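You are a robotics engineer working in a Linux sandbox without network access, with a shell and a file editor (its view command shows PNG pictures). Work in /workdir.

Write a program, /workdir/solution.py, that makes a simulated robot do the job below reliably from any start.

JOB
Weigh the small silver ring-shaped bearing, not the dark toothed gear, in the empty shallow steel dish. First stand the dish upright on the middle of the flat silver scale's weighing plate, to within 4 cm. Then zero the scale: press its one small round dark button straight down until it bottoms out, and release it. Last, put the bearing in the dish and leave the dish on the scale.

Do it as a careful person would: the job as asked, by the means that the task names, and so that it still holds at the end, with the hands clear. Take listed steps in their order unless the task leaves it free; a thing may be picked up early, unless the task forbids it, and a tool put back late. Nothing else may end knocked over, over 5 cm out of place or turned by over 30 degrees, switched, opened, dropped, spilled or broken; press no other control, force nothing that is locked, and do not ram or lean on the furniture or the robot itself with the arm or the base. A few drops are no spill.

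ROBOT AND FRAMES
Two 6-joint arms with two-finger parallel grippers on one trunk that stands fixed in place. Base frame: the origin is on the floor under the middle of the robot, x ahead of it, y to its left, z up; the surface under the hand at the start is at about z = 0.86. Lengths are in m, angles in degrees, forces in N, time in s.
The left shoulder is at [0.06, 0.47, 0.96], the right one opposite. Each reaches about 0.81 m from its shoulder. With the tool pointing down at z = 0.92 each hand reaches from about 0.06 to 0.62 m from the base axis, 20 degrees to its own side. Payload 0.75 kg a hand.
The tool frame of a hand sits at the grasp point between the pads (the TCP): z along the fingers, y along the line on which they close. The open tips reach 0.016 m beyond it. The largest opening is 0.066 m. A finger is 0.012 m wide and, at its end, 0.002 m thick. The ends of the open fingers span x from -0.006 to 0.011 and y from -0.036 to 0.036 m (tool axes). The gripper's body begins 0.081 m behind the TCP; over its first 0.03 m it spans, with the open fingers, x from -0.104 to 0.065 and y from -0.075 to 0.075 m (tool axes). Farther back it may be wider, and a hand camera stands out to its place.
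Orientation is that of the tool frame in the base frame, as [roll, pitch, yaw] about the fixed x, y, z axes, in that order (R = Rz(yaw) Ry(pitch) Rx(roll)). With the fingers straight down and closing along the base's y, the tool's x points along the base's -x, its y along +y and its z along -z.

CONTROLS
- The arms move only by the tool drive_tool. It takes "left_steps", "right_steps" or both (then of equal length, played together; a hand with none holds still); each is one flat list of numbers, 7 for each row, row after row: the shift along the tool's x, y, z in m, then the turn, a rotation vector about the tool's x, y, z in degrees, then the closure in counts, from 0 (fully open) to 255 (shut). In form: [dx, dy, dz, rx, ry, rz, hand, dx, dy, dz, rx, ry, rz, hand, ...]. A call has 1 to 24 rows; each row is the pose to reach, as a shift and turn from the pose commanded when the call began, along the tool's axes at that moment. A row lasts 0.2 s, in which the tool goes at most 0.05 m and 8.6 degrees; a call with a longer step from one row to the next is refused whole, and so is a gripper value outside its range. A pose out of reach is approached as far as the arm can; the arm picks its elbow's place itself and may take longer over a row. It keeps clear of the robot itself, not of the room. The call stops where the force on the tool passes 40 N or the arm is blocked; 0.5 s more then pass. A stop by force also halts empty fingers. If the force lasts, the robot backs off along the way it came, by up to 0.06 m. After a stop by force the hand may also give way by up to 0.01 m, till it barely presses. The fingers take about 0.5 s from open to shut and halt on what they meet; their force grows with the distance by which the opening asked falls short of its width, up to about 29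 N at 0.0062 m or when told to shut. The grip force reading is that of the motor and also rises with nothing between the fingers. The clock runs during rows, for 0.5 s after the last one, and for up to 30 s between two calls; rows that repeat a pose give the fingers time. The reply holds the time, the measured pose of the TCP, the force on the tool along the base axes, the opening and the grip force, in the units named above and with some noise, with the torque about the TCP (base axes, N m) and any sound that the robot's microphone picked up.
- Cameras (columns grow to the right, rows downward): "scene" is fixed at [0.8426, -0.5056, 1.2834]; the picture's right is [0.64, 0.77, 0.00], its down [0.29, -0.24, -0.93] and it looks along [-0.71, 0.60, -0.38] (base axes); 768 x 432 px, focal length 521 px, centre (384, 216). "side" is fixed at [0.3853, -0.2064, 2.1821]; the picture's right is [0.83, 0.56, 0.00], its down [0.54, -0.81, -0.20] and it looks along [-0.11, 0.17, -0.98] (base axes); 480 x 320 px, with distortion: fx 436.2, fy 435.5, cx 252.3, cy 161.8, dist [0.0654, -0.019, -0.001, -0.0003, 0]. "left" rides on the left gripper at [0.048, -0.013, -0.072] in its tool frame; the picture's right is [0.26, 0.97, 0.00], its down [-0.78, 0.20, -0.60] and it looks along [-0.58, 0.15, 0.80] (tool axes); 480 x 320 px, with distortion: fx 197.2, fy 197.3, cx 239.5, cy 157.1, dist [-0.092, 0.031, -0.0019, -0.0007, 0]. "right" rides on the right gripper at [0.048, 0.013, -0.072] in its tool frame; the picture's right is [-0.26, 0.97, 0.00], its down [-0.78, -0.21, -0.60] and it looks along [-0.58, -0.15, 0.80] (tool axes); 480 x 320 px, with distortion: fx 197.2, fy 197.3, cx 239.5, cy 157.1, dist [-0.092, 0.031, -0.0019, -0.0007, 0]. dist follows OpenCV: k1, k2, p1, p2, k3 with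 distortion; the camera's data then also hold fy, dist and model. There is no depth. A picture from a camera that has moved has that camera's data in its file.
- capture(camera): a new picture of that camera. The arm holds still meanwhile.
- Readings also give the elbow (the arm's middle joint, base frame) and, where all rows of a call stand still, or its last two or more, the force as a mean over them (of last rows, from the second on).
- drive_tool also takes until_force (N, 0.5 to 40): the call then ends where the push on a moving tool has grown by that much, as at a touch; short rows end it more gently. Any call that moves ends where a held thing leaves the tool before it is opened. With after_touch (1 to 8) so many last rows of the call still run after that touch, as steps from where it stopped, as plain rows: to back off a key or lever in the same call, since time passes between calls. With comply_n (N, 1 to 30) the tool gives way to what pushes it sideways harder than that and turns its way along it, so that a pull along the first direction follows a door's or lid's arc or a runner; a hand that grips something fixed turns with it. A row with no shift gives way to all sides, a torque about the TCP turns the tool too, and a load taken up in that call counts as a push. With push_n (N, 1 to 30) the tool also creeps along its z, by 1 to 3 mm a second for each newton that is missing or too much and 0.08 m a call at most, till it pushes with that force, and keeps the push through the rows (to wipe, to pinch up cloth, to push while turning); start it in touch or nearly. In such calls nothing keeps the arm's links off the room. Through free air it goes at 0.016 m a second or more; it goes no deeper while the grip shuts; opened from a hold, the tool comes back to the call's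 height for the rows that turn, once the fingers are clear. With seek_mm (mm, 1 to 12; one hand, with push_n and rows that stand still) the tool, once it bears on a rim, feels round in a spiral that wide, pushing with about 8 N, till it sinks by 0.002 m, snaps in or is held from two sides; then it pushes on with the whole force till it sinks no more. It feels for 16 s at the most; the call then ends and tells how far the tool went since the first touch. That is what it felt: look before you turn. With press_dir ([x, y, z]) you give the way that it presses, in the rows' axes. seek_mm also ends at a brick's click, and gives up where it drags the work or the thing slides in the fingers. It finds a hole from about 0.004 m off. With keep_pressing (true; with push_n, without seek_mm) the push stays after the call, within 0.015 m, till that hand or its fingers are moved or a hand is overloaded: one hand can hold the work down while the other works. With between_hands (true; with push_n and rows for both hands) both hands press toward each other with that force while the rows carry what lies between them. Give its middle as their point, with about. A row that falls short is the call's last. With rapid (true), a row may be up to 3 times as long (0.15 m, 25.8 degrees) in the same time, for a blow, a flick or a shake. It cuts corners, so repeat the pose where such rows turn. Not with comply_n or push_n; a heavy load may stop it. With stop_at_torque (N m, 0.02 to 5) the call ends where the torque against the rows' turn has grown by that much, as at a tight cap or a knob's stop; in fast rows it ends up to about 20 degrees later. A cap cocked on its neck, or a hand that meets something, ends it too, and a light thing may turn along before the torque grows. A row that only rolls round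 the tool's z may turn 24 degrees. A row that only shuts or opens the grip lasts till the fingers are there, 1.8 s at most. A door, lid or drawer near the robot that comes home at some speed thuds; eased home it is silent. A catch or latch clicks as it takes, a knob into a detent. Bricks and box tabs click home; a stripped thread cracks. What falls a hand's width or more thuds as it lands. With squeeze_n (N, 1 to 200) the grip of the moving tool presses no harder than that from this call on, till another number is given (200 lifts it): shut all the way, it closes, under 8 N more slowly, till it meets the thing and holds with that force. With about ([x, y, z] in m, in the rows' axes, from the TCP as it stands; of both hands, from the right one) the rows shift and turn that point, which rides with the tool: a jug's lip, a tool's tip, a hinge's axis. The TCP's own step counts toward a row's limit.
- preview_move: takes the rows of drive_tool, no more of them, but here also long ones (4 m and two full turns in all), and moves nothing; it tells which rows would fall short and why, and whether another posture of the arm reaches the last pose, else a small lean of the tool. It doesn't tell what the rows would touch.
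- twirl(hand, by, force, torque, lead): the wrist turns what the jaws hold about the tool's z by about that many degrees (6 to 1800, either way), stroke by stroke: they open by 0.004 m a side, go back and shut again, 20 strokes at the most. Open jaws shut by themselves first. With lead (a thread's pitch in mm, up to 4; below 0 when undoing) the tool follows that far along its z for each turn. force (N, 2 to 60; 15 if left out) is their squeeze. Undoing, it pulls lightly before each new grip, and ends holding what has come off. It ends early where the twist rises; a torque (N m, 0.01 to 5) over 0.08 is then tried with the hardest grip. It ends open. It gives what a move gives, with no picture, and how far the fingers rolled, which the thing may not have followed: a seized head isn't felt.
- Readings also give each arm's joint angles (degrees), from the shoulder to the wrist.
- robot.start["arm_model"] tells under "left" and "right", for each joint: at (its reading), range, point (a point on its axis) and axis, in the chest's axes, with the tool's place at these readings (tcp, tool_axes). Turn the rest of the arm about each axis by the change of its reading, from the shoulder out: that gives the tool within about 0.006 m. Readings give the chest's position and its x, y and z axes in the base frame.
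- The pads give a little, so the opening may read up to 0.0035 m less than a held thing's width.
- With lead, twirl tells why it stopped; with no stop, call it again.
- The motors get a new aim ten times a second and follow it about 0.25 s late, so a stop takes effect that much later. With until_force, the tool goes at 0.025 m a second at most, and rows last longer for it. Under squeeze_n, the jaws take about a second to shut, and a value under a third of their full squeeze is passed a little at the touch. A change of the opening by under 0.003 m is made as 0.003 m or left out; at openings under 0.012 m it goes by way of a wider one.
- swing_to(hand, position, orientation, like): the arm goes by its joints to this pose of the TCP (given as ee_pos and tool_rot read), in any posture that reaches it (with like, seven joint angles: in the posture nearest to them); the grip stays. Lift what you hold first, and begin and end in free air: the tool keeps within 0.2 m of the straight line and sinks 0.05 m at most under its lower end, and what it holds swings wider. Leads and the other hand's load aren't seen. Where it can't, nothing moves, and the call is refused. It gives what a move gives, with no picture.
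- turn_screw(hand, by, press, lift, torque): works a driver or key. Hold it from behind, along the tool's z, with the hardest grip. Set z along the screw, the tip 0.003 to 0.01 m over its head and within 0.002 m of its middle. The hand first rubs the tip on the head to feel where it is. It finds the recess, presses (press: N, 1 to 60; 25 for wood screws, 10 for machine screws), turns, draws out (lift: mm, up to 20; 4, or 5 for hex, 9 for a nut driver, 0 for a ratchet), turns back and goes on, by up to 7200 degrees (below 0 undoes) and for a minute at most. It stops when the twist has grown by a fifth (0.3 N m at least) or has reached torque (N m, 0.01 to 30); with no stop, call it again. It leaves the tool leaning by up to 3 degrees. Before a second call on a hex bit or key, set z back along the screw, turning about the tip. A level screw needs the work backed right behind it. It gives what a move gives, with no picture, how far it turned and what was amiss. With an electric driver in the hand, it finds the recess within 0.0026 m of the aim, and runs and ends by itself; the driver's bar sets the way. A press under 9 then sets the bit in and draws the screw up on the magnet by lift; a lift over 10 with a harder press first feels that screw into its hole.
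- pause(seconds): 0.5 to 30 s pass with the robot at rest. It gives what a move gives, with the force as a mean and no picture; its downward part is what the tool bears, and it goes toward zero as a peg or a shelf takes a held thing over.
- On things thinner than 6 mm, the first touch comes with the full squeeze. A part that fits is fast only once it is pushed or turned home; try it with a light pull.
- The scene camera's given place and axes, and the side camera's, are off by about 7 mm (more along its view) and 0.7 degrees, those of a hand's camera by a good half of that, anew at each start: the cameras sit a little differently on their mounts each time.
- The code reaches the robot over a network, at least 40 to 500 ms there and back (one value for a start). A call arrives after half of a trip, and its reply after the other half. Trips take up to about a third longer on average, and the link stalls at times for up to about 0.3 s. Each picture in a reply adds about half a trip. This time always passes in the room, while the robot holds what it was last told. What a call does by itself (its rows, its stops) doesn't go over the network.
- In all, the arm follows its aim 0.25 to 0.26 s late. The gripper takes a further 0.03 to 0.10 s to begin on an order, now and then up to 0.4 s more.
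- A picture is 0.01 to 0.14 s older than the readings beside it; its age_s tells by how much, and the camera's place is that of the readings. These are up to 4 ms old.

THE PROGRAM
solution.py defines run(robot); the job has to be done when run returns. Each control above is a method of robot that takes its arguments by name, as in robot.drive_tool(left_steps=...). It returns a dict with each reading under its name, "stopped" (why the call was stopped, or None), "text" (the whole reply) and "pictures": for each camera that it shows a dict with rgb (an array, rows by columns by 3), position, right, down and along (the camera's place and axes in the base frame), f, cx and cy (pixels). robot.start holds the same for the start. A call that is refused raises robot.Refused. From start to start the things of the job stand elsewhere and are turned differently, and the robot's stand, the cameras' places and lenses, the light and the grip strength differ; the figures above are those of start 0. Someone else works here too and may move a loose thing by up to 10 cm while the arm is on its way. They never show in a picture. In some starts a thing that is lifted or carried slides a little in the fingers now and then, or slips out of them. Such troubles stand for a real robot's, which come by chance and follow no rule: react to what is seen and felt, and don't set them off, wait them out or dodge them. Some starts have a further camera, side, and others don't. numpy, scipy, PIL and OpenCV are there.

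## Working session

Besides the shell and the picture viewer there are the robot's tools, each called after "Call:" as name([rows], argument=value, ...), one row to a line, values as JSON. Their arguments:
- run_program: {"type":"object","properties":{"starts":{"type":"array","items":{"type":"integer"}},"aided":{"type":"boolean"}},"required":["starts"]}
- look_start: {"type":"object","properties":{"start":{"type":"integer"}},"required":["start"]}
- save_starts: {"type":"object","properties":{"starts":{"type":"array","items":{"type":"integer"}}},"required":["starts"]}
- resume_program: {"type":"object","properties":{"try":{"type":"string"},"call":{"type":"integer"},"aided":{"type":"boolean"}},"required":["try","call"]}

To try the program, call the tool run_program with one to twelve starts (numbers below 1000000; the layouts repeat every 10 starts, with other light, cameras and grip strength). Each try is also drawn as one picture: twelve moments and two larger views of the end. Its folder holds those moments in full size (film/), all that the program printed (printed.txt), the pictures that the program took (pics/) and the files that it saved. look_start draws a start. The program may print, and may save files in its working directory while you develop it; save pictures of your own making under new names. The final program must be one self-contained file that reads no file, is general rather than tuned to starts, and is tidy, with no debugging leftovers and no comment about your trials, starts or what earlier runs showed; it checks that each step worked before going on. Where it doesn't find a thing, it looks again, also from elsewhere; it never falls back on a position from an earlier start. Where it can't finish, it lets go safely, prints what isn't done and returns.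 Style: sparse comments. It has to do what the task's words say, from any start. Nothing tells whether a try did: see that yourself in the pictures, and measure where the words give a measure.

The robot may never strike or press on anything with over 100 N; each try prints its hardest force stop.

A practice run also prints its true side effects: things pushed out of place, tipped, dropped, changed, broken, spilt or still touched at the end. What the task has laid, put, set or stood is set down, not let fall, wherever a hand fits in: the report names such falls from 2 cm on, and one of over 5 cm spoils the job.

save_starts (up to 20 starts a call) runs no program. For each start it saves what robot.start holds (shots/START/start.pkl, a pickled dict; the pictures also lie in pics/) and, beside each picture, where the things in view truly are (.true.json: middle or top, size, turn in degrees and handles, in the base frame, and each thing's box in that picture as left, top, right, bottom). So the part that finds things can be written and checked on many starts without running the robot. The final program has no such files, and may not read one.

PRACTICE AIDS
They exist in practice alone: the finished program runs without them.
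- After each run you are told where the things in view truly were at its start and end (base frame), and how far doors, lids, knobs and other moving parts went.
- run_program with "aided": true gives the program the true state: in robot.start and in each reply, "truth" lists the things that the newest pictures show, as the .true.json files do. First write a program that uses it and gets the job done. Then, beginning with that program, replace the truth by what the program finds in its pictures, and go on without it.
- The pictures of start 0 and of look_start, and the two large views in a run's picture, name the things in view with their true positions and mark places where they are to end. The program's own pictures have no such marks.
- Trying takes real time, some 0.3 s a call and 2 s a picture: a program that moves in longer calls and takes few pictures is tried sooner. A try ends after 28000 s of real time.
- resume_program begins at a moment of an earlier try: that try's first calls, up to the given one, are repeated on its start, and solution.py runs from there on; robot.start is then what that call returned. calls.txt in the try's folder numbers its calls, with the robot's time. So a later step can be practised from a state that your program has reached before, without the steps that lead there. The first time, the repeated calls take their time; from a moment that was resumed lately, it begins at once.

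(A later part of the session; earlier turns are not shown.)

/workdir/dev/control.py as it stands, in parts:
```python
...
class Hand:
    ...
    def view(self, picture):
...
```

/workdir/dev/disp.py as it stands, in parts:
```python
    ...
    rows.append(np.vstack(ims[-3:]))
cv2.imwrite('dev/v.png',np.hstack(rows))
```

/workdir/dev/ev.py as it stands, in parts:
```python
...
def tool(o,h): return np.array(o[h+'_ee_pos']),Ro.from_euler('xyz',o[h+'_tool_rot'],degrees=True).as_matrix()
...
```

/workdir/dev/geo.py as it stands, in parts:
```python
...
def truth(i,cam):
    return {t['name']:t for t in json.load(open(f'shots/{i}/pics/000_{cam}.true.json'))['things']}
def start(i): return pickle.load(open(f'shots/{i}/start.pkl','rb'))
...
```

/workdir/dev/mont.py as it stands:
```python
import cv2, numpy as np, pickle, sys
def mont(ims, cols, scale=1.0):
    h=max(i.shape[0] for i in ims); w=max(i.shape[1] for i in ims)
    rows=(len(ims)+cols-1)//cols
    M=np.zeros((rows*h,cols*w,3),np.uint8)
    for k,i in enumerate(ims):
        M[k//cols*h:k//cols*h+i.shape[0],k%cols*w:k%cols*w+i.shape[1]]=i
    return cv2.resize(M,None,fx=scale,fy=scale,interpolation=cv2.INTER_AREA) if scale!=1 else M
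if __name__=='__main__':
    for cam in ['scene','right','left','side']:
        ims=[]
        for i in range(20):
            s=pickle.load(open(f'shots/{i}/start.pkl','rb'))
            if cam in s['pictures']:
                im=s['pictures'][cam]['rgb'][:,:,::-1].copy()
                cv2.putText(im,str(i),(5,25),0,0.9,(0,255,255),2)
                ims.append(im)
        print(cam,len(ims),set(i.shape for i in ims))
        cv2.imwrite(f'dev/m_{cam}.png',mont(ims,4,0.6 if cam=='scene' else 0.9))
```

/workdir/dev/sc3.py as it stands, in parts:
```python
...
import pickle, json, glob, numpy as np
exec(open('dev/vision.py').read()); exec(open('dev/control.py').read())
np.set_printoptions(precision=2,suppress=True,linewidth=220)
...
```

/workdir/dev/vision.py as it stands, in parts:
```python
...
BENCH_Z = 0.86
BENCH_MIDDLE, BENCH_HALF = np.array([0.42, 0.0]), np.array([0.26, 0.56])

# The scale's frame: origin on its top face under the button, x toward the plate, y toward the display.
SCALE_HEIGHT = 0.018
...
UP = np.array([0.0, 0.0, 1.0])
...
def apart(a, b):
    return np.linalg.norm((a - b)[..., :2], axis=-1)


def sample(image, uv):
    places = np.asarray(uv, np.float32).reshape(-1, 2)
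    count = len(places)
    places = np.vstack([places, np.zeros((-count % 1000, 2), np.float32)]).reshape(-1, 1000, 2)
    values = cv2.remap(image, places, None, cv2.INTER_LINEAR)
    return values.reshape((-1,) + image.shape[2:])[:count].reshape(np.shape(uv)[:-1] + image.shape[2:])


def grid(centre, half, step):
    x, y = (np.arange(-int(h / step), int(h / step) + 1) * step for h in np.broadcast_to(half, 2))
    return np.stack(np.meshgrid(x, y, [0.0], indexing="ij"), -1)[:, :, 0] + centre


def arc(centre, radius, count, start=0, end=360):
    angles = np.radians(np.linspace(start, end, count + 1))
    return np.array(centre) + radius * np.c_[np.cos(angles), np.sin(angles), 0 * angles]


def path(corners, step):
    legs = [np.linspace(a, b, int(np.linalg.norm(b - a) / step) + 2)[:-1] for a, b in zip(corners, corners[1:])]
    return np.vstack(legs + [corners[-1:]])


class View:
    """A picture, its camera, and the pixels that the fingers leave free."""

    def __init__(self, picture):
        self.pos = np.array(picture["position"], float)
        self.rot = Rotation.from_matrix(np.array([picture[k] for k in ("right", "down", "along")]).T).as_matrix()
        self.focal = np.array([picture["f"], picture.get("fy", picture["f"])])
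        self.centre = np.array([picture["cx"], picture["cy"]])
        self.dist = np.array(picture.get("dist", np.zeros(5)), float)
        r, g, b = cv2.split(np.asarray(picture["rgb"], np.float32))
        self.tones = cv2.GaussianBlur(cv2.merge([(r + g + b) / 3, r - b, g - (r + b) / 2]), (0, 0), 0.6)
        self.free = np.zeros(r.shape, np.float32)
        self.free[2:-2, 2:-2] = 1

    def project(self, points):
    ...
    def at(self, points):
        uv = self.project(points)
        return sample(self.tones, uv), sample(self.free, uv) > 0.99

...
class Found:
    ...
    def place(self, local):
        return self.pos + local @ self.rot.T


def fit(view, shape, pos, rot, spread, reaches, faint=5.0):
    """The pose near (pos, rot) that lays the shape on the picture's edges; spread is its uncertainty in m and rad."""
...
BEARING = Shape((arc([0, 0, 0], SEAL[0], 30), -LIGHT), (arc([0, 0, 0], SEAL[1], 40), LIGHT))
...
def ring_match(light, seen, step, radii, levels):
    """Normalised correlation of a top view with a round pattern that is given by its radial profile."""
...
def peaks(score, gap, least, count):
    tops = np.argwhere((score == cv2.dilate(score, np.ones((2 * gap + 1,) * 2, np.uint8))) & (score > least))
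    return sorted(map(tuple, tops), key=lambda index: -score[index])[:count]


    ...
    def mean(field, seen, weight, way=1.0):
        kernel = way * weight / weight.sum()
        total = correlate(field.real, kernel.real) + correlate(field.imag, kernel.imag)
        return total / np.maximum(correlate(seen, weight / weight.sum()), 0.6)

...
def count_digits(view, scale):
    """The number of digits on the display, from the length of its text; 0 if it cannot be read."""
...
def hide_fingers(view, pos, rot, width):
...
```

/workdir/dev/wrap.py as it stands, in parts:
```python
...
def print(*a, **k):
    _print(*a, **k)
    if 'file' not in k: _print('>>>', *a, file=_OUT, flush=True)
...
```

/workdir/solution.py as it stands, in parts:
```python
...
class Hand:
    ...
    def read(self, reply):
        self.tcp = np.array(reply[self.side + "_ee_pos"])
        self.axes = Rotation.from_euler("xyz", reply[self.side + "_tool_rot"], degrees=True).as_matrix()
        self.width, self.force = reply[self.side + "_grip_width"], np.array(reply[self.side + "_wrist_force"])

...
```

```bash
cd /workdir && cat dev/geo.py | head -30; cat > dev/cast.py <<'E'
import sys,os; sys.path.insert(0,'dev')
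from ev import *
np.set_printoptions(precision=2,suppress=True,linewidth=220)
ids=sorted(int(x) for x in os.listdir('shots'))
rows={c:[] for c in ('scene','side','left','right')}
for i in ids:
    s=start(i); T={}
    for c in s['pictures']: T.update(truth(i,c))
    for c,pic in s['pictures'].items():
        v=View(pic)
        if c in('left','right'): hide_fingers(v,*tool(s,c),0.066)
        rgb=np.asarray(pic['rgb'],np.float32)
        def px(pts):
            uv=v.project(pts).reshape(-1,2); ok=sample(v.free,uv)>0.99; return sample(rgb,uv)[ok]
        b=px(grid(np.r_[0.36,0,0.86],[0.12,0.4],0.005))
        chroma=(b[:,0]-b[:,2])/(b.mean(1)+25)
        w=b[chroma>0.6*np.percentile(chroma,85)]
        wood=np.median(w,0)
        p=px(grid(np.array(T['parts scale pan top']['centre']),0.04,0.004))
        d=px(grid(np.array(T['steel parts dish']['centre'])+0.01*UP,0.03,0.003)) if 'steel parts dish' in T else []
        med=lambda a: np.median(a,0) if len(a)>30 else np.full(3,np.nan)
        rows[c].append(np.r_[i,wood,np.mean(w[:,0]>=250),med(p),med(d),len(w)/len(b)])
for c,r in rows.items():
    r=np.array(r)
    def st(name,x): print(c,name,np.nanpercentile(x,[0,5,25,50,75,95,100]), int(r[np.nanargmin(x),0]), int(r[np.nanargmax(x),0]))
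    for n,k in (('wood',1),('plate',5),('dish',8)):
        R,G,B=r[:,k:k+3].T; L=(R+G+B)/3
        st(n+' light',L); st(n+' warm ',(R-B)/L); st(n+' green',(G-(R+B)/2)/L)
    st('sat',r[:,4]); st('woodshare',r[:,-1])
    lw=np.log(r[:,1]/r[:,3]); st('log R/B wood',lw); st('log R/B dish-wood',np.log(r[:,8]/r[:,10])-lw); st('log R/B plate-wood',np.log(r[:,5]/r[:,7])-lw)
    print()
pickle.dump(rows,open('dev/cast.pkl','wb'))
E
python dev/cast.py 2>&1 | grep -v Warn
```

```text
import numpy as np, cv2, json, pickle, glob
from scipy.spatial.transform import Rotation as Ro
np.set_printoptions(precision=4,suppress=True,linewidth=200)
class Cam:
    def __init__(s,p):
        s.rgb=p.get('rgb'); s.t=np.array(p['position'],float)
        M=np.array([p['right'],p['down'],p['along']],float).T
        u,_,vt=np.linalg.svd(M); s.R=u@vt
        s.K=np.array([[p['f'],0,p['cx']],[0,p.get('fy',p['f']),p['cy']],[0,0,1.]])
        s.D=np.array(p.get('dist',np.zeros(5)),float)
    def proj(s,P):
        P=np.asarray(P,float); q=(P.reshape(-1,3)-s.t)@s.R
        x=q[:,0]/q[:,2]; y=q[:,1]/q[:,2]; r=x*x+y*y; k1,k2,p1,p2,k3=s.D
        g=1+k1*r+k2*r*r+k3*r**3
        u=x*g+2*p1*x*y+p2*(r+2*x*x); v=y*g+p1*(r+2*y*y)+2*p2*x*y
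        return np.stack([u*s.K[0,0]+s.K[0,2],v*s.K[1,1]+s.K[1,2]],-1).reshape(P.shape[:-1]+(2,))
    def ray(s,uv):
        uv=np.asarray(uv,float)
        n=cv2.undistortPointsIter(uv.reshape(-1,1,2),s.K,s.D,None,None,(3,30,1e-9)).reshape(-1,2)
        return (np.c_[n,np.ones(len(n))]@s.R.T).reshape(uv.shape[:-1]+(3,))
    def onz(s,uv,z):
        r=s.ray(uv); return s.t+r*((z-s.t[2])/r[...,2])[...,None]
def truth(i,cam):
    return {t['name']:t for t in json.load(open(f'shots/{i}/pics/000_{cam}.true.json'))['things']}
def start(i): return pickle.load(open(f'shots/{i}/start.pkl','rb'))
def caps(run):
    L=pickle.load(open(run+'/log.pkl','rb'))
    return [(t[4:],c,o) for t,c,o in L if t.startswith('cap:')]
def top(C,z,x0,x1,y0,y1,res):
    xs=np.arange(x1,x0,-res); ys=np.arange(y1,y0,-res)
Traceback (most recent call last):
  File "/workdir/dev/cast.py", line 19, in <module>
    p=px(grid(np.array(T['parts scale pan top']['centre']),0.04,0.004))
                       ~^^^^^^^^^^^^^^^^^^^^^^^
KeyError: 'parts scale pan top'
```

```bash
cd /workdir && python - <<'E'
import json
for t in json.load(open('shots/566/pics/000_scene.true.json'))['things']: print({k:v for k,v in t.items() if k in('name','centre','top','size')})
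E
sed -i "s/T\['parts scale pan top'\]\['centre'\])/T['parts scale']['centre'])+[0.018,0,0.009]/" dev/cast.py; python dev/cast.py 2>&1 | grep -v Warn
```

```text
{'name': 'steel parts dish', 'centre': [0.409, 0.25, 0.881], 'size': [0.15, 0.146, 0.042]}
{'name': 'parts scale pan', 'top': [0.388, -0.05, 0.878], 'size': [0.146, 0.14]}
{'name': 'parts scale tare button', 'centre': [0.284, -0.105, 0.879]}
{'name': 'flanged bearing', 'centre': [0.25, -0.309, 0.864], 'size': [0.03, 0.03, 0.009]}
{'name': 'parts scale', 'centre': [0.37, -0.05, 0.869], 'size': [0.17, 0.22, 0.018]}
{'name': 'spur gear', 'centre': [0.44, -0.23, 0.866], 'size': [0.043, 0.043, 0.012]}
{'name': 'gear drawer', 'centre': [0.455, -0.01, 0.71]}
{'name': 'cap screw', 'centre': [0.537, -0.338, 0.864], 'size': [0.009, 0.009, 0.036]}
{'name': 'cap screw', 'centre': [0.564, -0.315, 0.864], 'size': [0.009, 0.009, 0.036]}
{'name': 'rubber test mat', 'centre': [0.655, -0.053, 0.861], 'size': [0.38, 0.31, 0.003]}
scene wood light [112.01 123.75 133.   140.56 148.19 161.15 183.55] 1017 3
scene wood warm  [0.7  0.74 0.8  0.85 0.89 0.95 0.99] 12 11
scene wood green [-0.02 -0.    0.02  0.03  0.03  0.05  0.07] 1049 4
scene plate light [ 90.91  98.42 110.41 124.33 156.9  213.61 240.22] 1057 15
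scene plate warm  [-0.01  0.04  0.12  0.16  0.22  0.27  0.32] 19 1037
scene plate green [-0.01  0.01  0.02  0.03  0.04  0.05  0.06] 1071 1011
scene dish light [ 64.84  79.55  90.93 102.25 118.91 166.4  235.1 ] 1076 1064
scene dish warm  [0.07 0.1  0.14 0.2  0.25 0.32 0.78] 1064 1053
scene dish green [0.   0.01 0.02 0.03 0.04 0.05 0.07] 1049 1053
scene sat [0.   0.   0.   0.   0.01 0.26 0.44] 0 3
scene woodshare [0.42 0.44 0.5  0.56 0.59 0.63 0.69] 1014 1053
scene log R/B wood [0.74 0.79 0.86 0.91 0.96 1.03 1.08] 3 11
scene log R/B dish-wood [-0.8  -0.78 -0.74 -0.7  -0.66 -0.64 -0.06] 1078 1053
scene log R/B plate-wood [-0.86 -0.83 -0.76 -0.74 -0.72 -0.68 -0.6 ] 11 1013

side wood light [117.41 130.05 136.86 146.73 155.47 167.42 191.51] 1051 1073
side wood warm  [0.66 0.71 0.78 0.82 0.85 0.92 0.96] 1043 1074
side wood green [-0.02 -0.    0.02  0.03  0.04  0.05  0.07] 1074 1065
side plate light [ 74.39  92.63 115.58 143.46 222.45 254.13 254.9 ] 1054 1032
side plate warm  [-0.07 -0.02  0.04  0.15  0.2   0.27  0.35] 1017 1074
side plate green [-0.01  0.    0.01  0.02  0.03  0.04  0.05] 1035 6
side dish light [ 50.39  61.1   85.28  90.49  99.18 115.25 158.12] 1065 1073
side dish warm  [0.01 0.14 0.21 0.25 0.28 0.36 0.38] 1065 1046
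side dish green [-0.01  0.    0.03  0.03  0.04  0.06  0.07] 1 1027
side sat [0.   0.   0.   0.   0.14 0.3  0.61] 2 1073
side woodshare [0.27 0.35 0.41 0.46 0.5  0.55 0.58] 1052 1026
side log R/B wood [0.69 0.75 0.83 0.88 0.92 0.99 1.03] 1043 1074
side log R/B dish-wood [-0.82 -0.71 -0.65 -0.62 -0.6  -0.56 -0.51] 1029 1043
side log R/B plate-wood [-0.95 -0.87 -0.78 -0.72 -0.7  -0.66 -0.61] 1031 1024

left wood light [110.41 121.17 135.29 141.01 148.67 161.8  194.93] 14 1042
left wood warm  [0.69 0.8  0.85 0.89 0.92 0.97 1.03] 8 566
left wood green [-0.03  0.    0.02  0.03  0.04  0.06  0.15] 566 1042
left plate light [ 39.14 133.34 155.95 163.81 186.11 216.85 233.08] 1046 1015
left plate warm  [-0.06  0.06  0.12  0.16  0.2   0.27  0.41] 8 1041
left plate green [-0.01  0.01  0.02  0.03  0.03  0.05  0.05] 566 1071
left dish light [ 40.5   74.71  84.45  94.15 103.5  119.04 142.17] 1076 1042
left dish warm  [0.05 0.17 0.22 0.27 0.31 0.39 0.41] 8 1065
left dish green [0.   0.02 0.03 0.04 0.05 0.06 0.08] 1076 8
left sat [0.   0.   0.   0.   0.   0.2  0.74] 0 1042
left woodshare [0.42 0.44 0.47 0.5  0.52 0.64 0.69] 1014 1056
left log R/B wood [0.74 0.86 0.93 0.97 1.01 1.06 1.13] 8 566
left log R/B dish-wood [-0.74 -0.73 -0.71 -0.7  -0.67 -0.65 -0.55] 1012 1042
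left log R/B plate-wood [-0.85 -0.85 -0.83 -0.82 -0.8  -0.77 -0.61] 1015 1041

right wood light [120.59 126.94 138.77 146.61 157.05 169.41 173.14] 8 1004
right wood warm  [0.78 0.81 0.85 0.88 0.91 0.95 0.99] 1036 1001
right wood green [-0.02 -0.    0.02  0.03  0.04  0.05  0.06] 1019 1053
right plate light [ 71.22  85.17  97.17 113.99 123.97 139.46 155.28] 1009 1018
right plate warm  [0.1  0.17 0.2  0.24 0.27 0.34 0.42] 1036 1009
right plate green [-0.01  0.02  0.03  0.03  0.04  0.05  0.06] 1009 1024
right dish light [ 82.49  87.    95.72 102.54 107.9  115.38 124.43] 1025 1018
right dish warm  [0.15 0.19 0.22 0.25 0.3  0.37 0.4 ] 1012 1019
right dish green [-0.01  0.01  0.03  0.04  0.04  0.06  0.06] 1033 1063
right sat [0.   0.   0.   0.   0.19 0.4  0.58] 0 1033
right woodshare [0.53 0.57 0.6  0.63 0.66 0.7  0.71] 1017 1046
right log R/B wood [0.84 0.87 0.92 0.96 0.99 1.03 1.09] 1020 1001
right log R/B dish-wood [-0.75 -0.74 -0.71 -0.69 -0.68 -0.64 -0.62] 1022 1075
right log R/B plate-wood [-0.78 -0.76 -0.73 -0.71 -0.69 -0.67 -0.56] 1038 1009
```

```bash
cd /workdir && cat > dev/cast2.py <<'E'
import sys,os,glob; sys.path.insert(0,'dev')
import numpy as np, cv2
np.set_printoptions(precision=2,suppress=True,linewidth=220)
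def est(rgb):
    px=rgb[::4,::4].reshape(-1,3).astype(np.float32)
    w=px[(px[:,0]-px[:,2]>0.45*(px.mean(1)+25))&(px[:,0]<250)]
    if len(w)<20: return np.r_[np.nan,np.nan,np.nan,len(w)/len(px)]
    l=np.log(w+1)
    return np.r_[np.median(l[:,0]-l[:,2]),np.median(l[:,1]-(l[:,0]+l[:,2])/2),np.median(w.mean(1)),len(w)/len(px)]
for run in sorted(glob.glob('runs/012*')+glob.glob('runs/007*')):
    for c in ('left','right'):
        a=np.array([est(cv2.imread(f)[...,::-1]) for f in sorted(glob.glob(f'{run}/pics/*_{c}.png'))])
        print(run[5:],c[0],len(a),'R/B',np.nanpercentile(a[:,0],[0,50,100]),'G',np.nanpercentile(a[:,1],[0,50,100]),'L',np.nanpercentile(a[:,2],[0,50,100]).round(),'share',np.nanpercentile(a[:,3],[0,50]))
E
python dev/cast2.py
```

```text
007_start102 l 7 R/B [0.96 0.96 0.97] G [0.13 0.13 0.14] L [129. 135. 146.] share [0.18 0.23]
007_start102 r 17 R/B [0.94 0.95 1.  ] G [0.12 0.13 0.14] L [116. 136. 149.] share [0.24 0.4 ]
007_start113 l 2 R/B [0.94 0.94 0.94] G [0.13 0.13 0.14] L [155. 155. 155.] share [0.09 0.15]
007_start113 r 16 R/B [0.88 0.93 0.98] G [0.12 0.13 0.14] L [122. 148. 156.] share [0.16 0.32]
007_start127 l 5 R/B [0.91 0.93 0.94] G [0.13 0.13 0.13] L [131. 133. 146.] share [0.17 0.22]
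007_start127 r 13 R/B [0.86 0.91 0.95] G [0.1  0.12 0.12] L [136. 144. 152.] share [0.24 0.35]
007_start130 l 5 R/B [0.97 0.99 1.  ] G [0.11 0.11 0.12] L [133. 147. 152.] share [0.17 0.23]
007_start130 r 13 R/B [0.88 0.9  0.94] G [0.11 0.12 0.12] L [109. 137. 152.] share [0.23 0.39]
007_start141 l 5 R/B [0.9  0.96 0.98] G [0.12 0.13 0.14] L [137. 141. 153.] share [0.11 0.23]
007_start141 r 13 R/B [0.89 0.92 0.94] G [0.12 0.14 0.14] L [137. 143. 157.] share [0.25 0.39]
007_start159 l 5 R/B [0.92 0.94 0.95] G [0.13 0.14 0.14] L [138. 144. 147.] share [0.23 0.25]
007_start159 r 13 R/B [0.91 0.94 0.96] G [0.11 0.12 0.12] L [125. 149. 155.] share [0.29 0.34]
007_start165 l 5 R/B [0.99 1.   1.02] G [0.1  0.11 0.11] L [134. 148. 153.] share [0.23 0.25]
007_start165 r 13 R/B [0.8  0.85 0.86] G [0.11 0.13 0.13] L [142. 153. 160.] share [0.22 0.32]
007_start176 l 5 R/B [0.9  0.9  0.92] G [0.14 0.14 0.15] L [126. 140. 143.] share [0.18 0.21]
007_start176 r 13 R/B [0.88 0.91 0.92] G [0.12 0.14 0.14] L [130. 139. 150.] share [0.29 0.38]
007_start188 l 5 R/B [0.9  0.93 0.95] G [0.11 0.12 0.12] L [140. 145. 153.] share [0.16 0.23]
007_start188 r 13 R/B [0.84 0.88 0.89] G [0.11 0.13 0.13] L [147. 154. 158.] share [0.22 0.33]
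007_start54 l 2 R/B [1.06 1.06 1.07] G [0.14 0.14 0.14] L [126. 133. 140.] share [0.22 0.22]
007_start54 r 16 R/B [0.95 0.97 1.05] G [0.14 0.14 0.15] L [101. 124. 146.] share [0.22 0.4 ]
012_start500 l 5 R/B [0.92 0.93 0.93] G [0.13 0.13 0.13] L [137. 144. 157.] share [0.17 0.21]
012_start500 r 14 R/B [0.96 1.01 1.03] G [0.11 0.13 0.13] L [119. 144. 151.] share [0.22 0.31]
012_start511 l 5 R/B [0.92 0.96 0.98] G [0.12 0.13 0.14] L [136. 147. 152.] share [0.11 0.23]
012_start511 r 13 R/B [0.87 0.91 0.95] G [0.11 0.13 0.13] L [127. 150. 156.] share [0.2  0.32]
012_start522 l 6 R/B [0.95 0.97 0.98] G [0.13 0.14 0.14] L [136. 138. 147.] share [0.17 0.19]
012_start522 r 13 R/B [0.93 0.95 0.98] G [0.1  0.12 0.12] L [114. 147. 153.] share [0.25 0.38]
012_start533 l 2 R/B [0.93 0.94 0.95] G [0.14 0.14 0.15] L [130. 131. 133.] share [0.24 0.25]
012_start533 r 16 R/B [0.88 0.93 0.96] G [0.1  0.11 0.12] L [124. 145. 159.] share [0.15 0.26]
012_start544 l 2 R/B [0.88 0.89 0.9 ] G [0.12 0.12 0.12] L [137. 140. 143.] share [0.2 0.2]
012_start544 r 17 R/B [0.88 0.89 0.94] G [0.1  0.11 0.12] L [121. 147. 161.] share [0.21 0.37]
012_start555 l 6 R/B [1.   1.01 1.03] G [0.13 0.13 0.14] L [126. 137. 147.] share [0.23 0.24]
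012_start555 r 13 R/B [0.88 0.92 0.94] G [0.1  0.12 0.12] L [129. 149. 154.] share [0.21 0.36]
012_start566 l 15 R/B [1.06 1.09 1.11] G [0.11 0.12 0.12] L [126. 136. 154.] share [0.15 0.22]
012_start566 r 9 R/B [0.87 0.91 0.93] G [0.13 0.14 0.14] L [144. 149. 158.] share [0.28 0.33]
012_start577 l 5 R/B [0.98 1.   1.01] G [0.12 0.13 0.13] L [114. 122. 141.] share [0.19 0.22]
012_start577 r 13 R/B [0.86 0.89 0.91] G [0.12 0.13 0.14] L [124. 141. 162.] share [0.23 0.37]
012_start588 l 5 R/B [0.92 0.95 0.98] G [0.12 0.13 0.14] L [116. 128. 131.] share [0.15 0.22]
012_start588 r 13 R/B [0.93 0.96 0.98] G [0.1  0.11 0.12] L [142. 151. 156.] share [0.21 0.28]
012_start599 l 2 R/B [0.86 0.88 0.9 ] G [0.12 0.13 0.13] L [130. 137. 144.] share [0.22 0.24]
012_start599 r 16 R/B [0.82 0.88 0.92] G [0.09 0.1  0.11] L [132. 152. 163.] share [0.14 0.23]
```

```bash
cd /workdir && cp dev/vision.py dev/vision_v2.py && cp solution.py dev/solution_012.py && python - <<'E'
s=open('dev/vision.py').read()
s=s.replace('''BENCH_MIDDLE, BENCH_HALF = np.array([0.42, 0.0]), np.array([0.26, 0.56])
''','''BENCH_MIDDLE, BENCH_HALF = np.array([0.42, 0.0]), np.array([0.26, 0.56])
BENCH_HUE = np.array([1.41, 1.02, 0.57], np.float32)
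''')
s=s.replace('''class View:
    """A picture, its camera''','''def balanced(rgb):
    """A picture without its colour cast, which is judged by the bench's wood."""
    rgb = np.asarray(rgb, np.float32)
    light = rgb.mean(2)
    wood = (rgb[..., 0] - rgb[..., 2] > 0.45 * (light + 25)) & (rgb[..., 0] < 250)
    if wood.mean() < 0.02:
        return rgb
    return rgb * np.clip(BENCH_HUE / np.median(rgb[wood] / light[wood, None], 0), 0.75, 1.35)


class View:
    """A picture, its camera''')
s=s.replace('cv2.split(np.asarray(picture["rgb"], np.float32))','cv2.split(balanced(picture["rgb"]))')
open('dev/vision.py','w').write(s)
E
diff dev/vision_v2.py dev/vision.py
cat > dev/robust.py <<'E'
import sys,glob,pickle,importlib,os,json,time; sys.path.insert(0,'dev')
import numpy as np, cv2
from multiprocessing import Pool
cv2.setNumThreads(1)
TRUE = dict(scale=('parts scale tare button', -0.001), dish=('steel parts dish', 0.021), bearing=('flanged bearing', 0.005))
def dataset():
    out=[]
    for run in sorted(glob.glob('runs/007*')+glob.glob('runs/008*')+glob.glob('runs/011*')):
        if not os.path.exists(run+'/log.pkl'): continue
        n=-1; cap=None
        for e in pickle.load(open(run+'/log.pkl','rb')):
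            if e[0]=='cap': n+=1; cap=e
            if e[0]=='find' and cap and cap[2] in('left','right') and np.ndim(e[2]['half'])==0:
                T={t['name']:t for t in cap[3].get('truth',[])}; t=T.get(TRUE[e[1]][0])
                out.append(dict(id=f'{run[5:]}:{n}',where=cap[1],kind=e[1],pic=cap[3]['pictures'][cap[2]],g=e[2],old=e[3] and e[3]['pos'],true=None if t is None else np.array(t['centre'])+[0,0,TRUE[e[1]][1]]))
    return out
PERT=dict(none=((1,1,1),0,0),warm=((1.09,1,.9),0,0),cold=((.9,1,1.1),0,0),green=((.97,1.06,.97),0,0),pink=((1.03,.94,1.03),0,0),dark=((.7,.7,.7),0,0),bright=((1.3,1.3,1.3),0,0),blur=((1,1,1),0.9,0),noise=((1,1,1),0,6))
def perturb(rgb,name):
    g,b,n=PERT[name]; x=rgb.astype(np.float32)*np.float32(g)
    if b: x=cv2.GaussianBlur(x,(0,0),b)
    if n: x=x+np.random.default_rng(0).normal(0,n,x.shape)
    return np.clip(x,0,255).astype(np.uint8)
def one(a):
    mod,name,i=a; V=importlib.import_module(mod); d=D[i]
    v=V.View({**d['pic'],'rgb':perturb(d['pic']['rgb'],name)}); g=d['g']; v.pos,v.rot,v.free=g['pos'],g['rot'],g['free'].astype(np.float32)
    f=getattr(V,'find_'+d['kind'])(v,g['near'],g['half'])
    dig=V.count_digits(v,f) if f and d['kind']=='scale' and 'confirm' not in d['where'] else None
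    return None if f is None else (f.pos,float(f.score),dig)
if __name__=='__main__':
    D=dataset(); kinds=sys.argv[3].split(',') if len(sys.argv)>3 else list(TRUE)
    idx=[i for i,d in enumerate(D) if d['kind'] in kinds]
    print(len(idx),'finds',flush=True)
    with Pool(2) as P:
        for name in sys.argv[2].split(','):
            for mod in sys.argv[1].split(','):
                R=dict(zip(idx,P.map(one,[(mod,name,i) for i in idx],chunksize=4)))
                pickle.dump({(D[i]['id'],D[i]['kind'],i):R[i] for i in idx},open(f'dev/rob_{mod}_{name}.pkl','wb'))
                line=f'{name:6s} {mod:10s}'
                for k in kinds:
                    I=[i for i in idx if D[i]['kind']==k]; had=[i for i in I if D[i]['old'] is not None]
                    lost=[D[i]['id'] for i in had if R[i] is None]; new=[D[i]['id'] for i in I if D[i]['old'] is None and R[i]]
                    dev=np.array([np.linalg.norm((R[i][0]-D[i]['old'])[:2]) for i in had if R[i]])*1000
                    sc=np.array([R[i][1] for i in had if R[i]])
                    line+=f' | {k} lost {len(lost)}/{len(had)} new {len(new)} moved>3mm {np.sum(dev>3)} >10 {np.sum(dev>10)} score5% {np.percentile(sc,5):.2f}'
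                print(line,flush=True)
E
time python dev/robust.py vision_v2,vision none,warm
```

```text
12a13
> BENCH_HUE = np.array([1.41, 1.02, 0.57], np.float32)
75a77,86
> def balanced(rgb):
>     """A picture without its colour cast, which is judged by the bench's wood."""
>     rgb = np.asarray(rgb, np.float32)
>     light = rgb.mean(2)
>     wood = (rgb[..., 0] - rgb[..., 2] > 0.45 * (light + 25)) & (rgb[..., 0] < 250)
>     if wood.mean() < 0.02:
>         return rgb
>     return rgb * np.clip(BENCH_HUE / np.median(rgb[wood] / light[wood, None], 0), 0.75, 1.35)
> 
> 
85c96
<         r, g, b = cv2.split(np.asarray(picture["rgb"], np.float32))
---
>         r, g, b = cv2.split(balanced(picture["rgb"]))
579 finds
none   vision_v2  | scale lost 0/196 new 0 moved>3mm 0 >10 0 score5% 0.80 | dish lost 0/216 new 0 moved>3mm 0 >10 0 score5% 1.63 | bearing lost 0/120 new 0 moved>3mm 0 >10 0 score5% 0.68
none   vision     | scale lost 0/196 new 0 moved>3mm 0 >10 0 score5% 0.81 | dish lost 0/216 new 0 moved>3mm 1 >10 0 score5% 1.63 | bearing lost 0/120 new 0 moved>3mm 0 >10 0 score5% 0.68
warm   vision_v2  | scale lost 21/196 new 0 moved>3mm 0 >10 0 score5% 0.79 | dish lost 204/216 new 0 moved>3mm 2 >10 0 score5% 1.28 | bearing lost 0/120 new 0 moved>3mm 0 >10 0 score5% 0.68
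warm   vision     | scale lost 3/196 new 0 moved>3mm 0 >10 0 score5% 0.79 | dish lost 1/216 new 0 moved>3mm 3 >10 0 score5% 1.65 | bearing lost 0/120 new 0 moved>3mm 0 >10 0 score5% 0.68
real	4m54.790s
user	9m17.176s
sys	0m20.935s
```

```bash
cd /workdir && time python dev/robust.py vision cold,green,pink,dark,bright,blur,noise
```

```text
579 finds
cold   vision     | scale lost 0/196 new 0 moved>3mm 0 >10 0 score5% 0.79 | dish lost 0/216 new 0 moved>3mm 4 >10 0 score5% 1.63 | bearing lost 0/120 new 0 moved>3mm 0 >10 0 score5% 0.68
green  vision     | scale lost 0/196 new 0 moved>3mm 0 >10 0 score5% 0.81 | dish lost 0/216 new 0 moved>3mm 2 >10 0 score5% 1.64 | bearing lost 0/120 new 0 moved>3mm 0 >10 0 score5% 0.68
pink   vision     | scale lost 0/196 new 0 moved>3mm 0 >10 0 score5% 0.80 | dish lost 0/216 new 0 moved>3mm 3 >10 0 score5% 1.63 | bearing lost 0/120 new 0 moved>3mm 0 >10 0 score5% 0.68
dark   vision     | scale lost 0/196 new 0 moved>3mm 0 >10 0 score5% 0.79 | dish lost 8/216 new 0 moved>3mm 11 >10 0 score5% 1.48 | bearing lost 12/120 new 0 moved>3mm 0 >10 0 score5% 0.67
bright vision     | scale lost 4/196 new 0 moved>3mm 0 >10 0 score5% 0.78 | dish lost 1/216 new 0 moved>3mm 11 >10 0 score5% 1.64 | bearing lost 0/120 new 0 moved>3mm 0 >10 0 score5% 0.69
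blur   vision     | scale lost 0/196 new 0 moved>3mm 0 >10 0 score5% 0.79 | dish lost 2/216 new 0 moved>3mm 11 >10 0 score5% 1.63 | bearing lost 0/120 new 0 moved>3mm 0 >10 0 score5% 0.59
noise  vision     | scale lost 4/196 new 0 moved>3mm 0 >10 0 score5% 0.65 | dish lost 2/216 new 0 moved>3mm 8 >10 0 score5% 1.67 | bearing lost 0/120 new 0 moved>3mm 0 >10 0 score5% 0.68
real	9m13.348s
user	17m32.842s
sys	0m27.343s
```

```bash
cd /workdir && cat > dev/lost.py <<'E'
import sys; sys.path.insert(0,'dev')
from robust import *
from mont import mont
D=dataset(); ims=[]
for name in sys.argv[2].split(','):
    R=pickle.load(open(f'dev/rob_{sys.argv[1]}_{name}.pkl','rb'))
    for (id_,k,i),r in R.items():
        if r is None and D[i]['old'] is not None:
            print(name,id_,k,D[i]['where'])
            im=perturb(D[i]['pic']['rgb'],name)[...,::-1].copy(); cv2.putText(im,f'{name} {id_} {k}',(5,310),0,0.6,(0,255,255),2); ims.append(cv2.resize(im,None,fx=.6,fy=.6,interpolation=cv2.INTER_AREA))
if ims: cv2.imwrite('dev/v.png',mont(ims,5))
E
python dev/lost.py vision warm,dark,bright,blur,noise
```

```text
warm 007_start130:2 scale place_dish/locate/look_from/look
warm 007_start159:2 scale place_dish/locate/look_from/look
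warm 007_start188:2 scale place_dish/locate/look_from/look
warm 008_start258:14 dish place_dish/confirm/look
dark 007_start102:17 bearing take_bearing/confirm/look
dark 007_start102:19 dish put_bearing/confirm/look
dark 007_start113:12 bearing take_bearing/confirm/look
dark 007_start130:12 bearing take_bearing/confirm/look
dark 007_start130:13 dish put_bearing/confirm/look
dark 007_start54:3 dish place_dish/locate/look_from/look
dark 007_start54:12 bearing take_bearing/confirm/look
dark 007_start54:13 dish put_bearing/confirm/look
dark 007_start54:15 bearing locate/look_from/look
dark 008_start200:23 bearing take_bearing/confirm/look
dark 008_start200:24 bearing take_bearing/confirm/look
dark 008_start211:24 bearing take_bearing/confirm/look
dark 008_start233:11 bearing take_bearing/confirm/look
dark 008_start233:12 bearing take_bearing/confirm/look
dark 008_start233:21 bearing locate/look_from/look
dark 008_start246:24 bearing take_bearing/confirm/look
dark 011_start386:6 dish locate/look_from/look
dark 011_start390:30 dish locate/look_from/look
dark 011_start390:36 dish place_dish/locate/look_from/look
dark 011_start390:46 dish put_bearing/confirm/look
bright 007_start159:2 scale place_dish/locate/look_from/look
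bright 008_start222:2 scale place_dish/locate/look_from/look
bright 008_start258:14 dish place_dish/confirm/look
bright 011_start366:5 scale locate/look_from/look
bright 011_start366:11 scale locate/look_from/look
blur 008_start258:14 dish place_dish/confirm/look
blur 011_start390:36 dish place_dish/locate/look_from/look
noise 007_start113:7 scale press_button/confirm/look
noise 007_start141:7 scale press_button/confirm/look
noise 007_start159:7 scale press_button/confirm/look
noise 008_start233:7 scale press_button/confirm/look
noise 008_start258:14 dish place_dish/confirm/look
noise 011_start390:30 dish locate/look_from/look
```

View /workdir/dev/v.png

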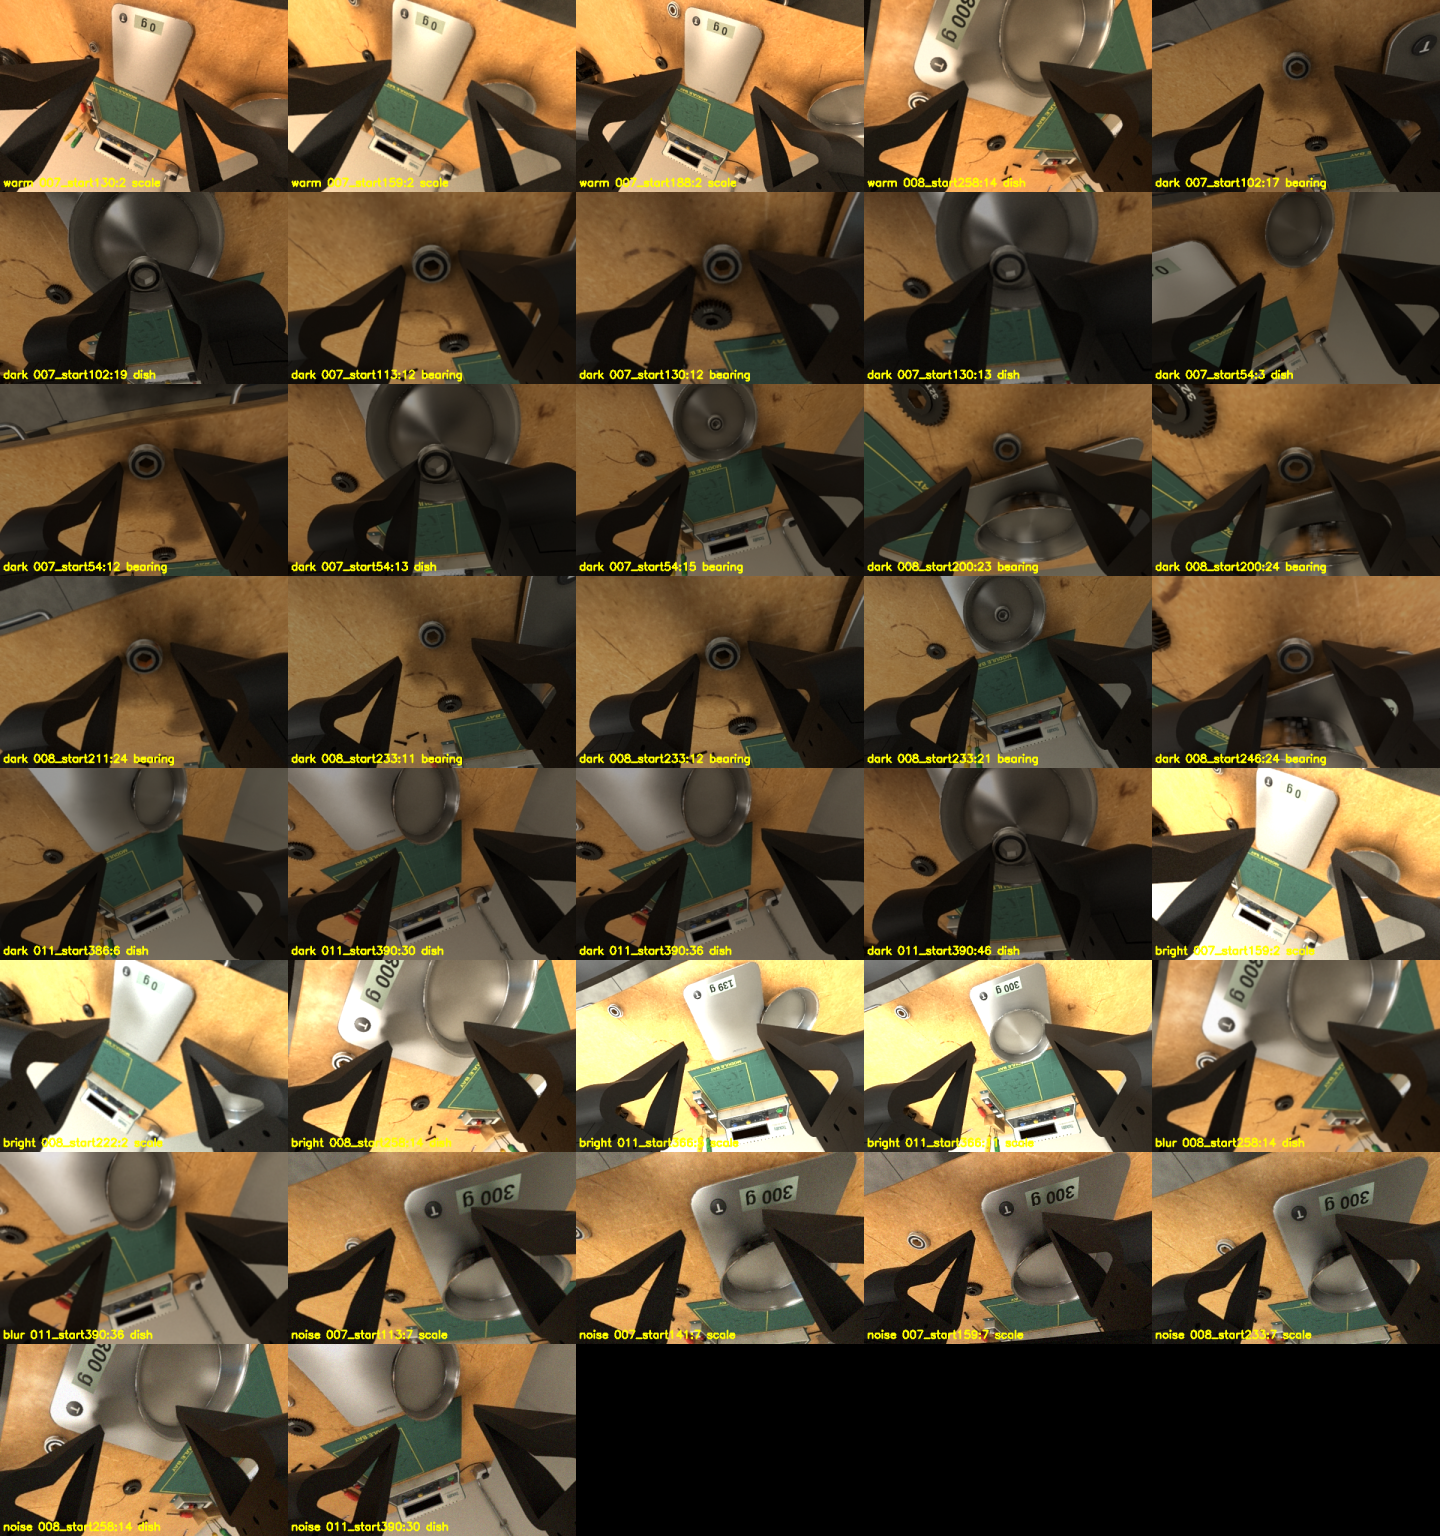

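```bash
cd /workdir && python - <<'E'
s=open('dev/vision.py').read()
s=s.replace('BENCH_HUE = np.array([1.41, 1.02, 0.57], np.float32)','BENCH_COLOUR = np.array([199, 144, 80], np.float32)')
a=s.index('def balanced'); b=s.index('class View:')
s=s[:a]+'''def balanced(rgb):
    """A picture with its colour cast and brightness evened out by the look of the bench's wood."""
    rgb = np.asarray(rgb, np.float32)
    wood = (rgb[..., 0] - rgb[..., 2] > 0.45 * (rgb.mean(2) + 25)) & (rgb[..., 0] < 250)
    if wood.mean() < 0.02:
        return rgb
    gains = np.clip(BENCH_COLOUR / (np.median(rgb[wood], 0) + 1), 0.6, 1.8)
    return np.minimum(rgb * gains, 255 * gains.min())


'''+s[b:]
open('dev/vision.py','w').write(s)
E
cat > dev/marg.py <<'E'
import sys; sys.path.insert(0,'dev')
from robust import *
from vision import *
np.set_printoptions(precision=2,suppress=True,linewidth=220)
def cands(view, near, half):
    step = 0.0008
    points = grid(near, half, step)
    tones, seen = view.at(points)
    sizes, profile = (0.88, 1.0, 1.13), np.array([0.0068, 0.0082, 0.0104, 0.0126, 0.0140])
    matches = [ring_match(tones[..., 0], seen, step, profile * size, [1, 1, 0, 1, 1]) for size in sizes]
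    match, size = np.max(matches, 0), np.argmax(matches, 0)
    for index in peaks(match, 8, 0.25, 6):
        pos = view.pos + (points[index] - view.pos) / sizes[size[index]]
        found = fit(view, BEARING, pos, np.eye(3), [0.01, 0.01, 0.02, 0.05, 0.05, 1e-6], [3, 2, 2], faint=2.0)
        inner, seal, outer = (view.at(found.place(arc([0, 0, 0], r, 36)))[0] for r in (0.0078, 0.0104, 0.0130))
        ringed = np.mean(np.minimum(inner[:, 0], outer[:, 0]) > 1.06 * seal[:, 0] + 1)
        yield found.pos, match[index] * ringed * found.matched.min(), np.median(outer[:,0]), np.median(seal[:,1])/np.median(outer[:,0]), np.median(seal[:,0]), np.median(inner[:,0])
def one(i):
    d=D[i]; v=View(d['pic']); g=d['g']; v.pos,v.rot,v.free=g['pos'],g['rot'],g['free'].astype(np.float32)
    near=np.r_[g['near'][:2],0.869] if d['kind']!='bearing' else g['near']
    out=[]
    for pos,*r in cands(v,near,0.22):
        out.append((d['id'],d['kind'],pos,*r))
    return out
D=dataset(); idx=[i for i,d in enumerate(D) if d['kind']=='bearing']
with Pool(2) as P: R=P.map(one,idx)
T=[];F=[]
for i,rs in zip(idx,R):
    for r in rs:
        (T if D[i]['old'] is not None and apart(r[2],D[i]['old'])<0.01 else F).append(r)
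t=np.array([r[3:] for r in T]); print('true',len(t)); print(np.percentile(t,[0,2,10,50,100],axis=0))
print('false',len(F))
for r in sorted(F,key=lambda r:-r[3])[:14]: print(r[0],r[2],np.array(r[3:]))
L=[]
for d in D:
    if d['kind']=='dish' and d['old'] is not None:
        v=View(d['pic']); g=d['g']; v.pos,v.rot,v.free=g['pos'],g['rot'],g['free'].astype(np.float32)
        p=grid(d['old'],0.06,0.003); t,seen=v.at(p); m=seen&(apart(p,d['old'])<0.06); t=t[m]
        L.append([np.percentile(t[:,0],15),np.percentile((t[:,1]-8)/t[:,0],85),np.percentile(t[:,2],85)])
print('dish light15 warm85 green85'); print(np.percentile(L,[0,2,10,50,90,98,100],axis=0))
E
time python dev/marg.py
```

```text
true 120
[[  0.62  71.64   0.02  17.85  75.51]
 [  0.67  77.76   0.03  19.15  79.72]
 [  0.7   93.15   0.03  22.18  93.22]
 [  0.85 106.44   0.07  36.32 109.47]
 [  0.92 169.8    0.15 110.18 183.44]]
false 405
007_start127:11 [ 0.42 -0.28  0.89] [ 0.17 45.95  0.29 40.34 48.77]
007_start159:10 [ 0.46 -0.28  0.89] [ 0.16 44.43  0.34 40.11 45.63]
008_start233:11 [ 0.47 -0.28  0.89] [ 0.15 49.46  0.31 45.33 50.22]
007_start165:11 [ 0.42 -0.28  0.88] [ 0.14 57.3   0.28 50.28 55.45]
007_start159:11 [ 0.46 -0.28  0.89] [ 0.14 49.56  0.3  43.08 47.97]
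007_start102:16 [ 0.29 -0.18  0.84] [ 0.13 63.53  0.13 42.75 50.6 ]
007_start102:17 [ 0.3  -0.18  0.85] [ 0.13 71.55  0.09 44.35 51.69]
007_start130:12 [ 0.42 -0.28  0.89] [ 0.13 61.67  0.26 51.21 61.3 ]
008_start233:17 [ 0.47 -0.26  0.89] [ 0.12 53.27  0.34 44.88 52.13]
008_start233:10 [ 0.46 -0.28  0.89] [ 0.11 49.45  0.32 46.74 50.75]
007_start102:17 [ 0.42 -0.33  0.88] [ 0.11 63.53  0.27 48.3  56.89]
011_start390:44 [ 0.42 -0.28  0.89] [ 0.11 44.93  0.34 40.5  48.39]
007_start127:10 [ 0.42 -0.28  0.89] [ 0.11 48.88  0.29 44.41 53.32]
007_start159:9 [ 0.46 -0.28  0.91] [ 0.1  53.43  0.3  42.26 45.29]
dish light15 warm85 green85
[[55.19  0.1   2.16]
 [56.44  0.12  2.36]
 [64.26  0.13  2.85]
 [70.87  0.16  3.74]
 [80.52  0.18  4.77]
 [89.27  0.22  5.96]
 [96.3   0.24  6.4 ]]
real	0m17.275s
user	0m29.555s
sys	0m1.765s
```

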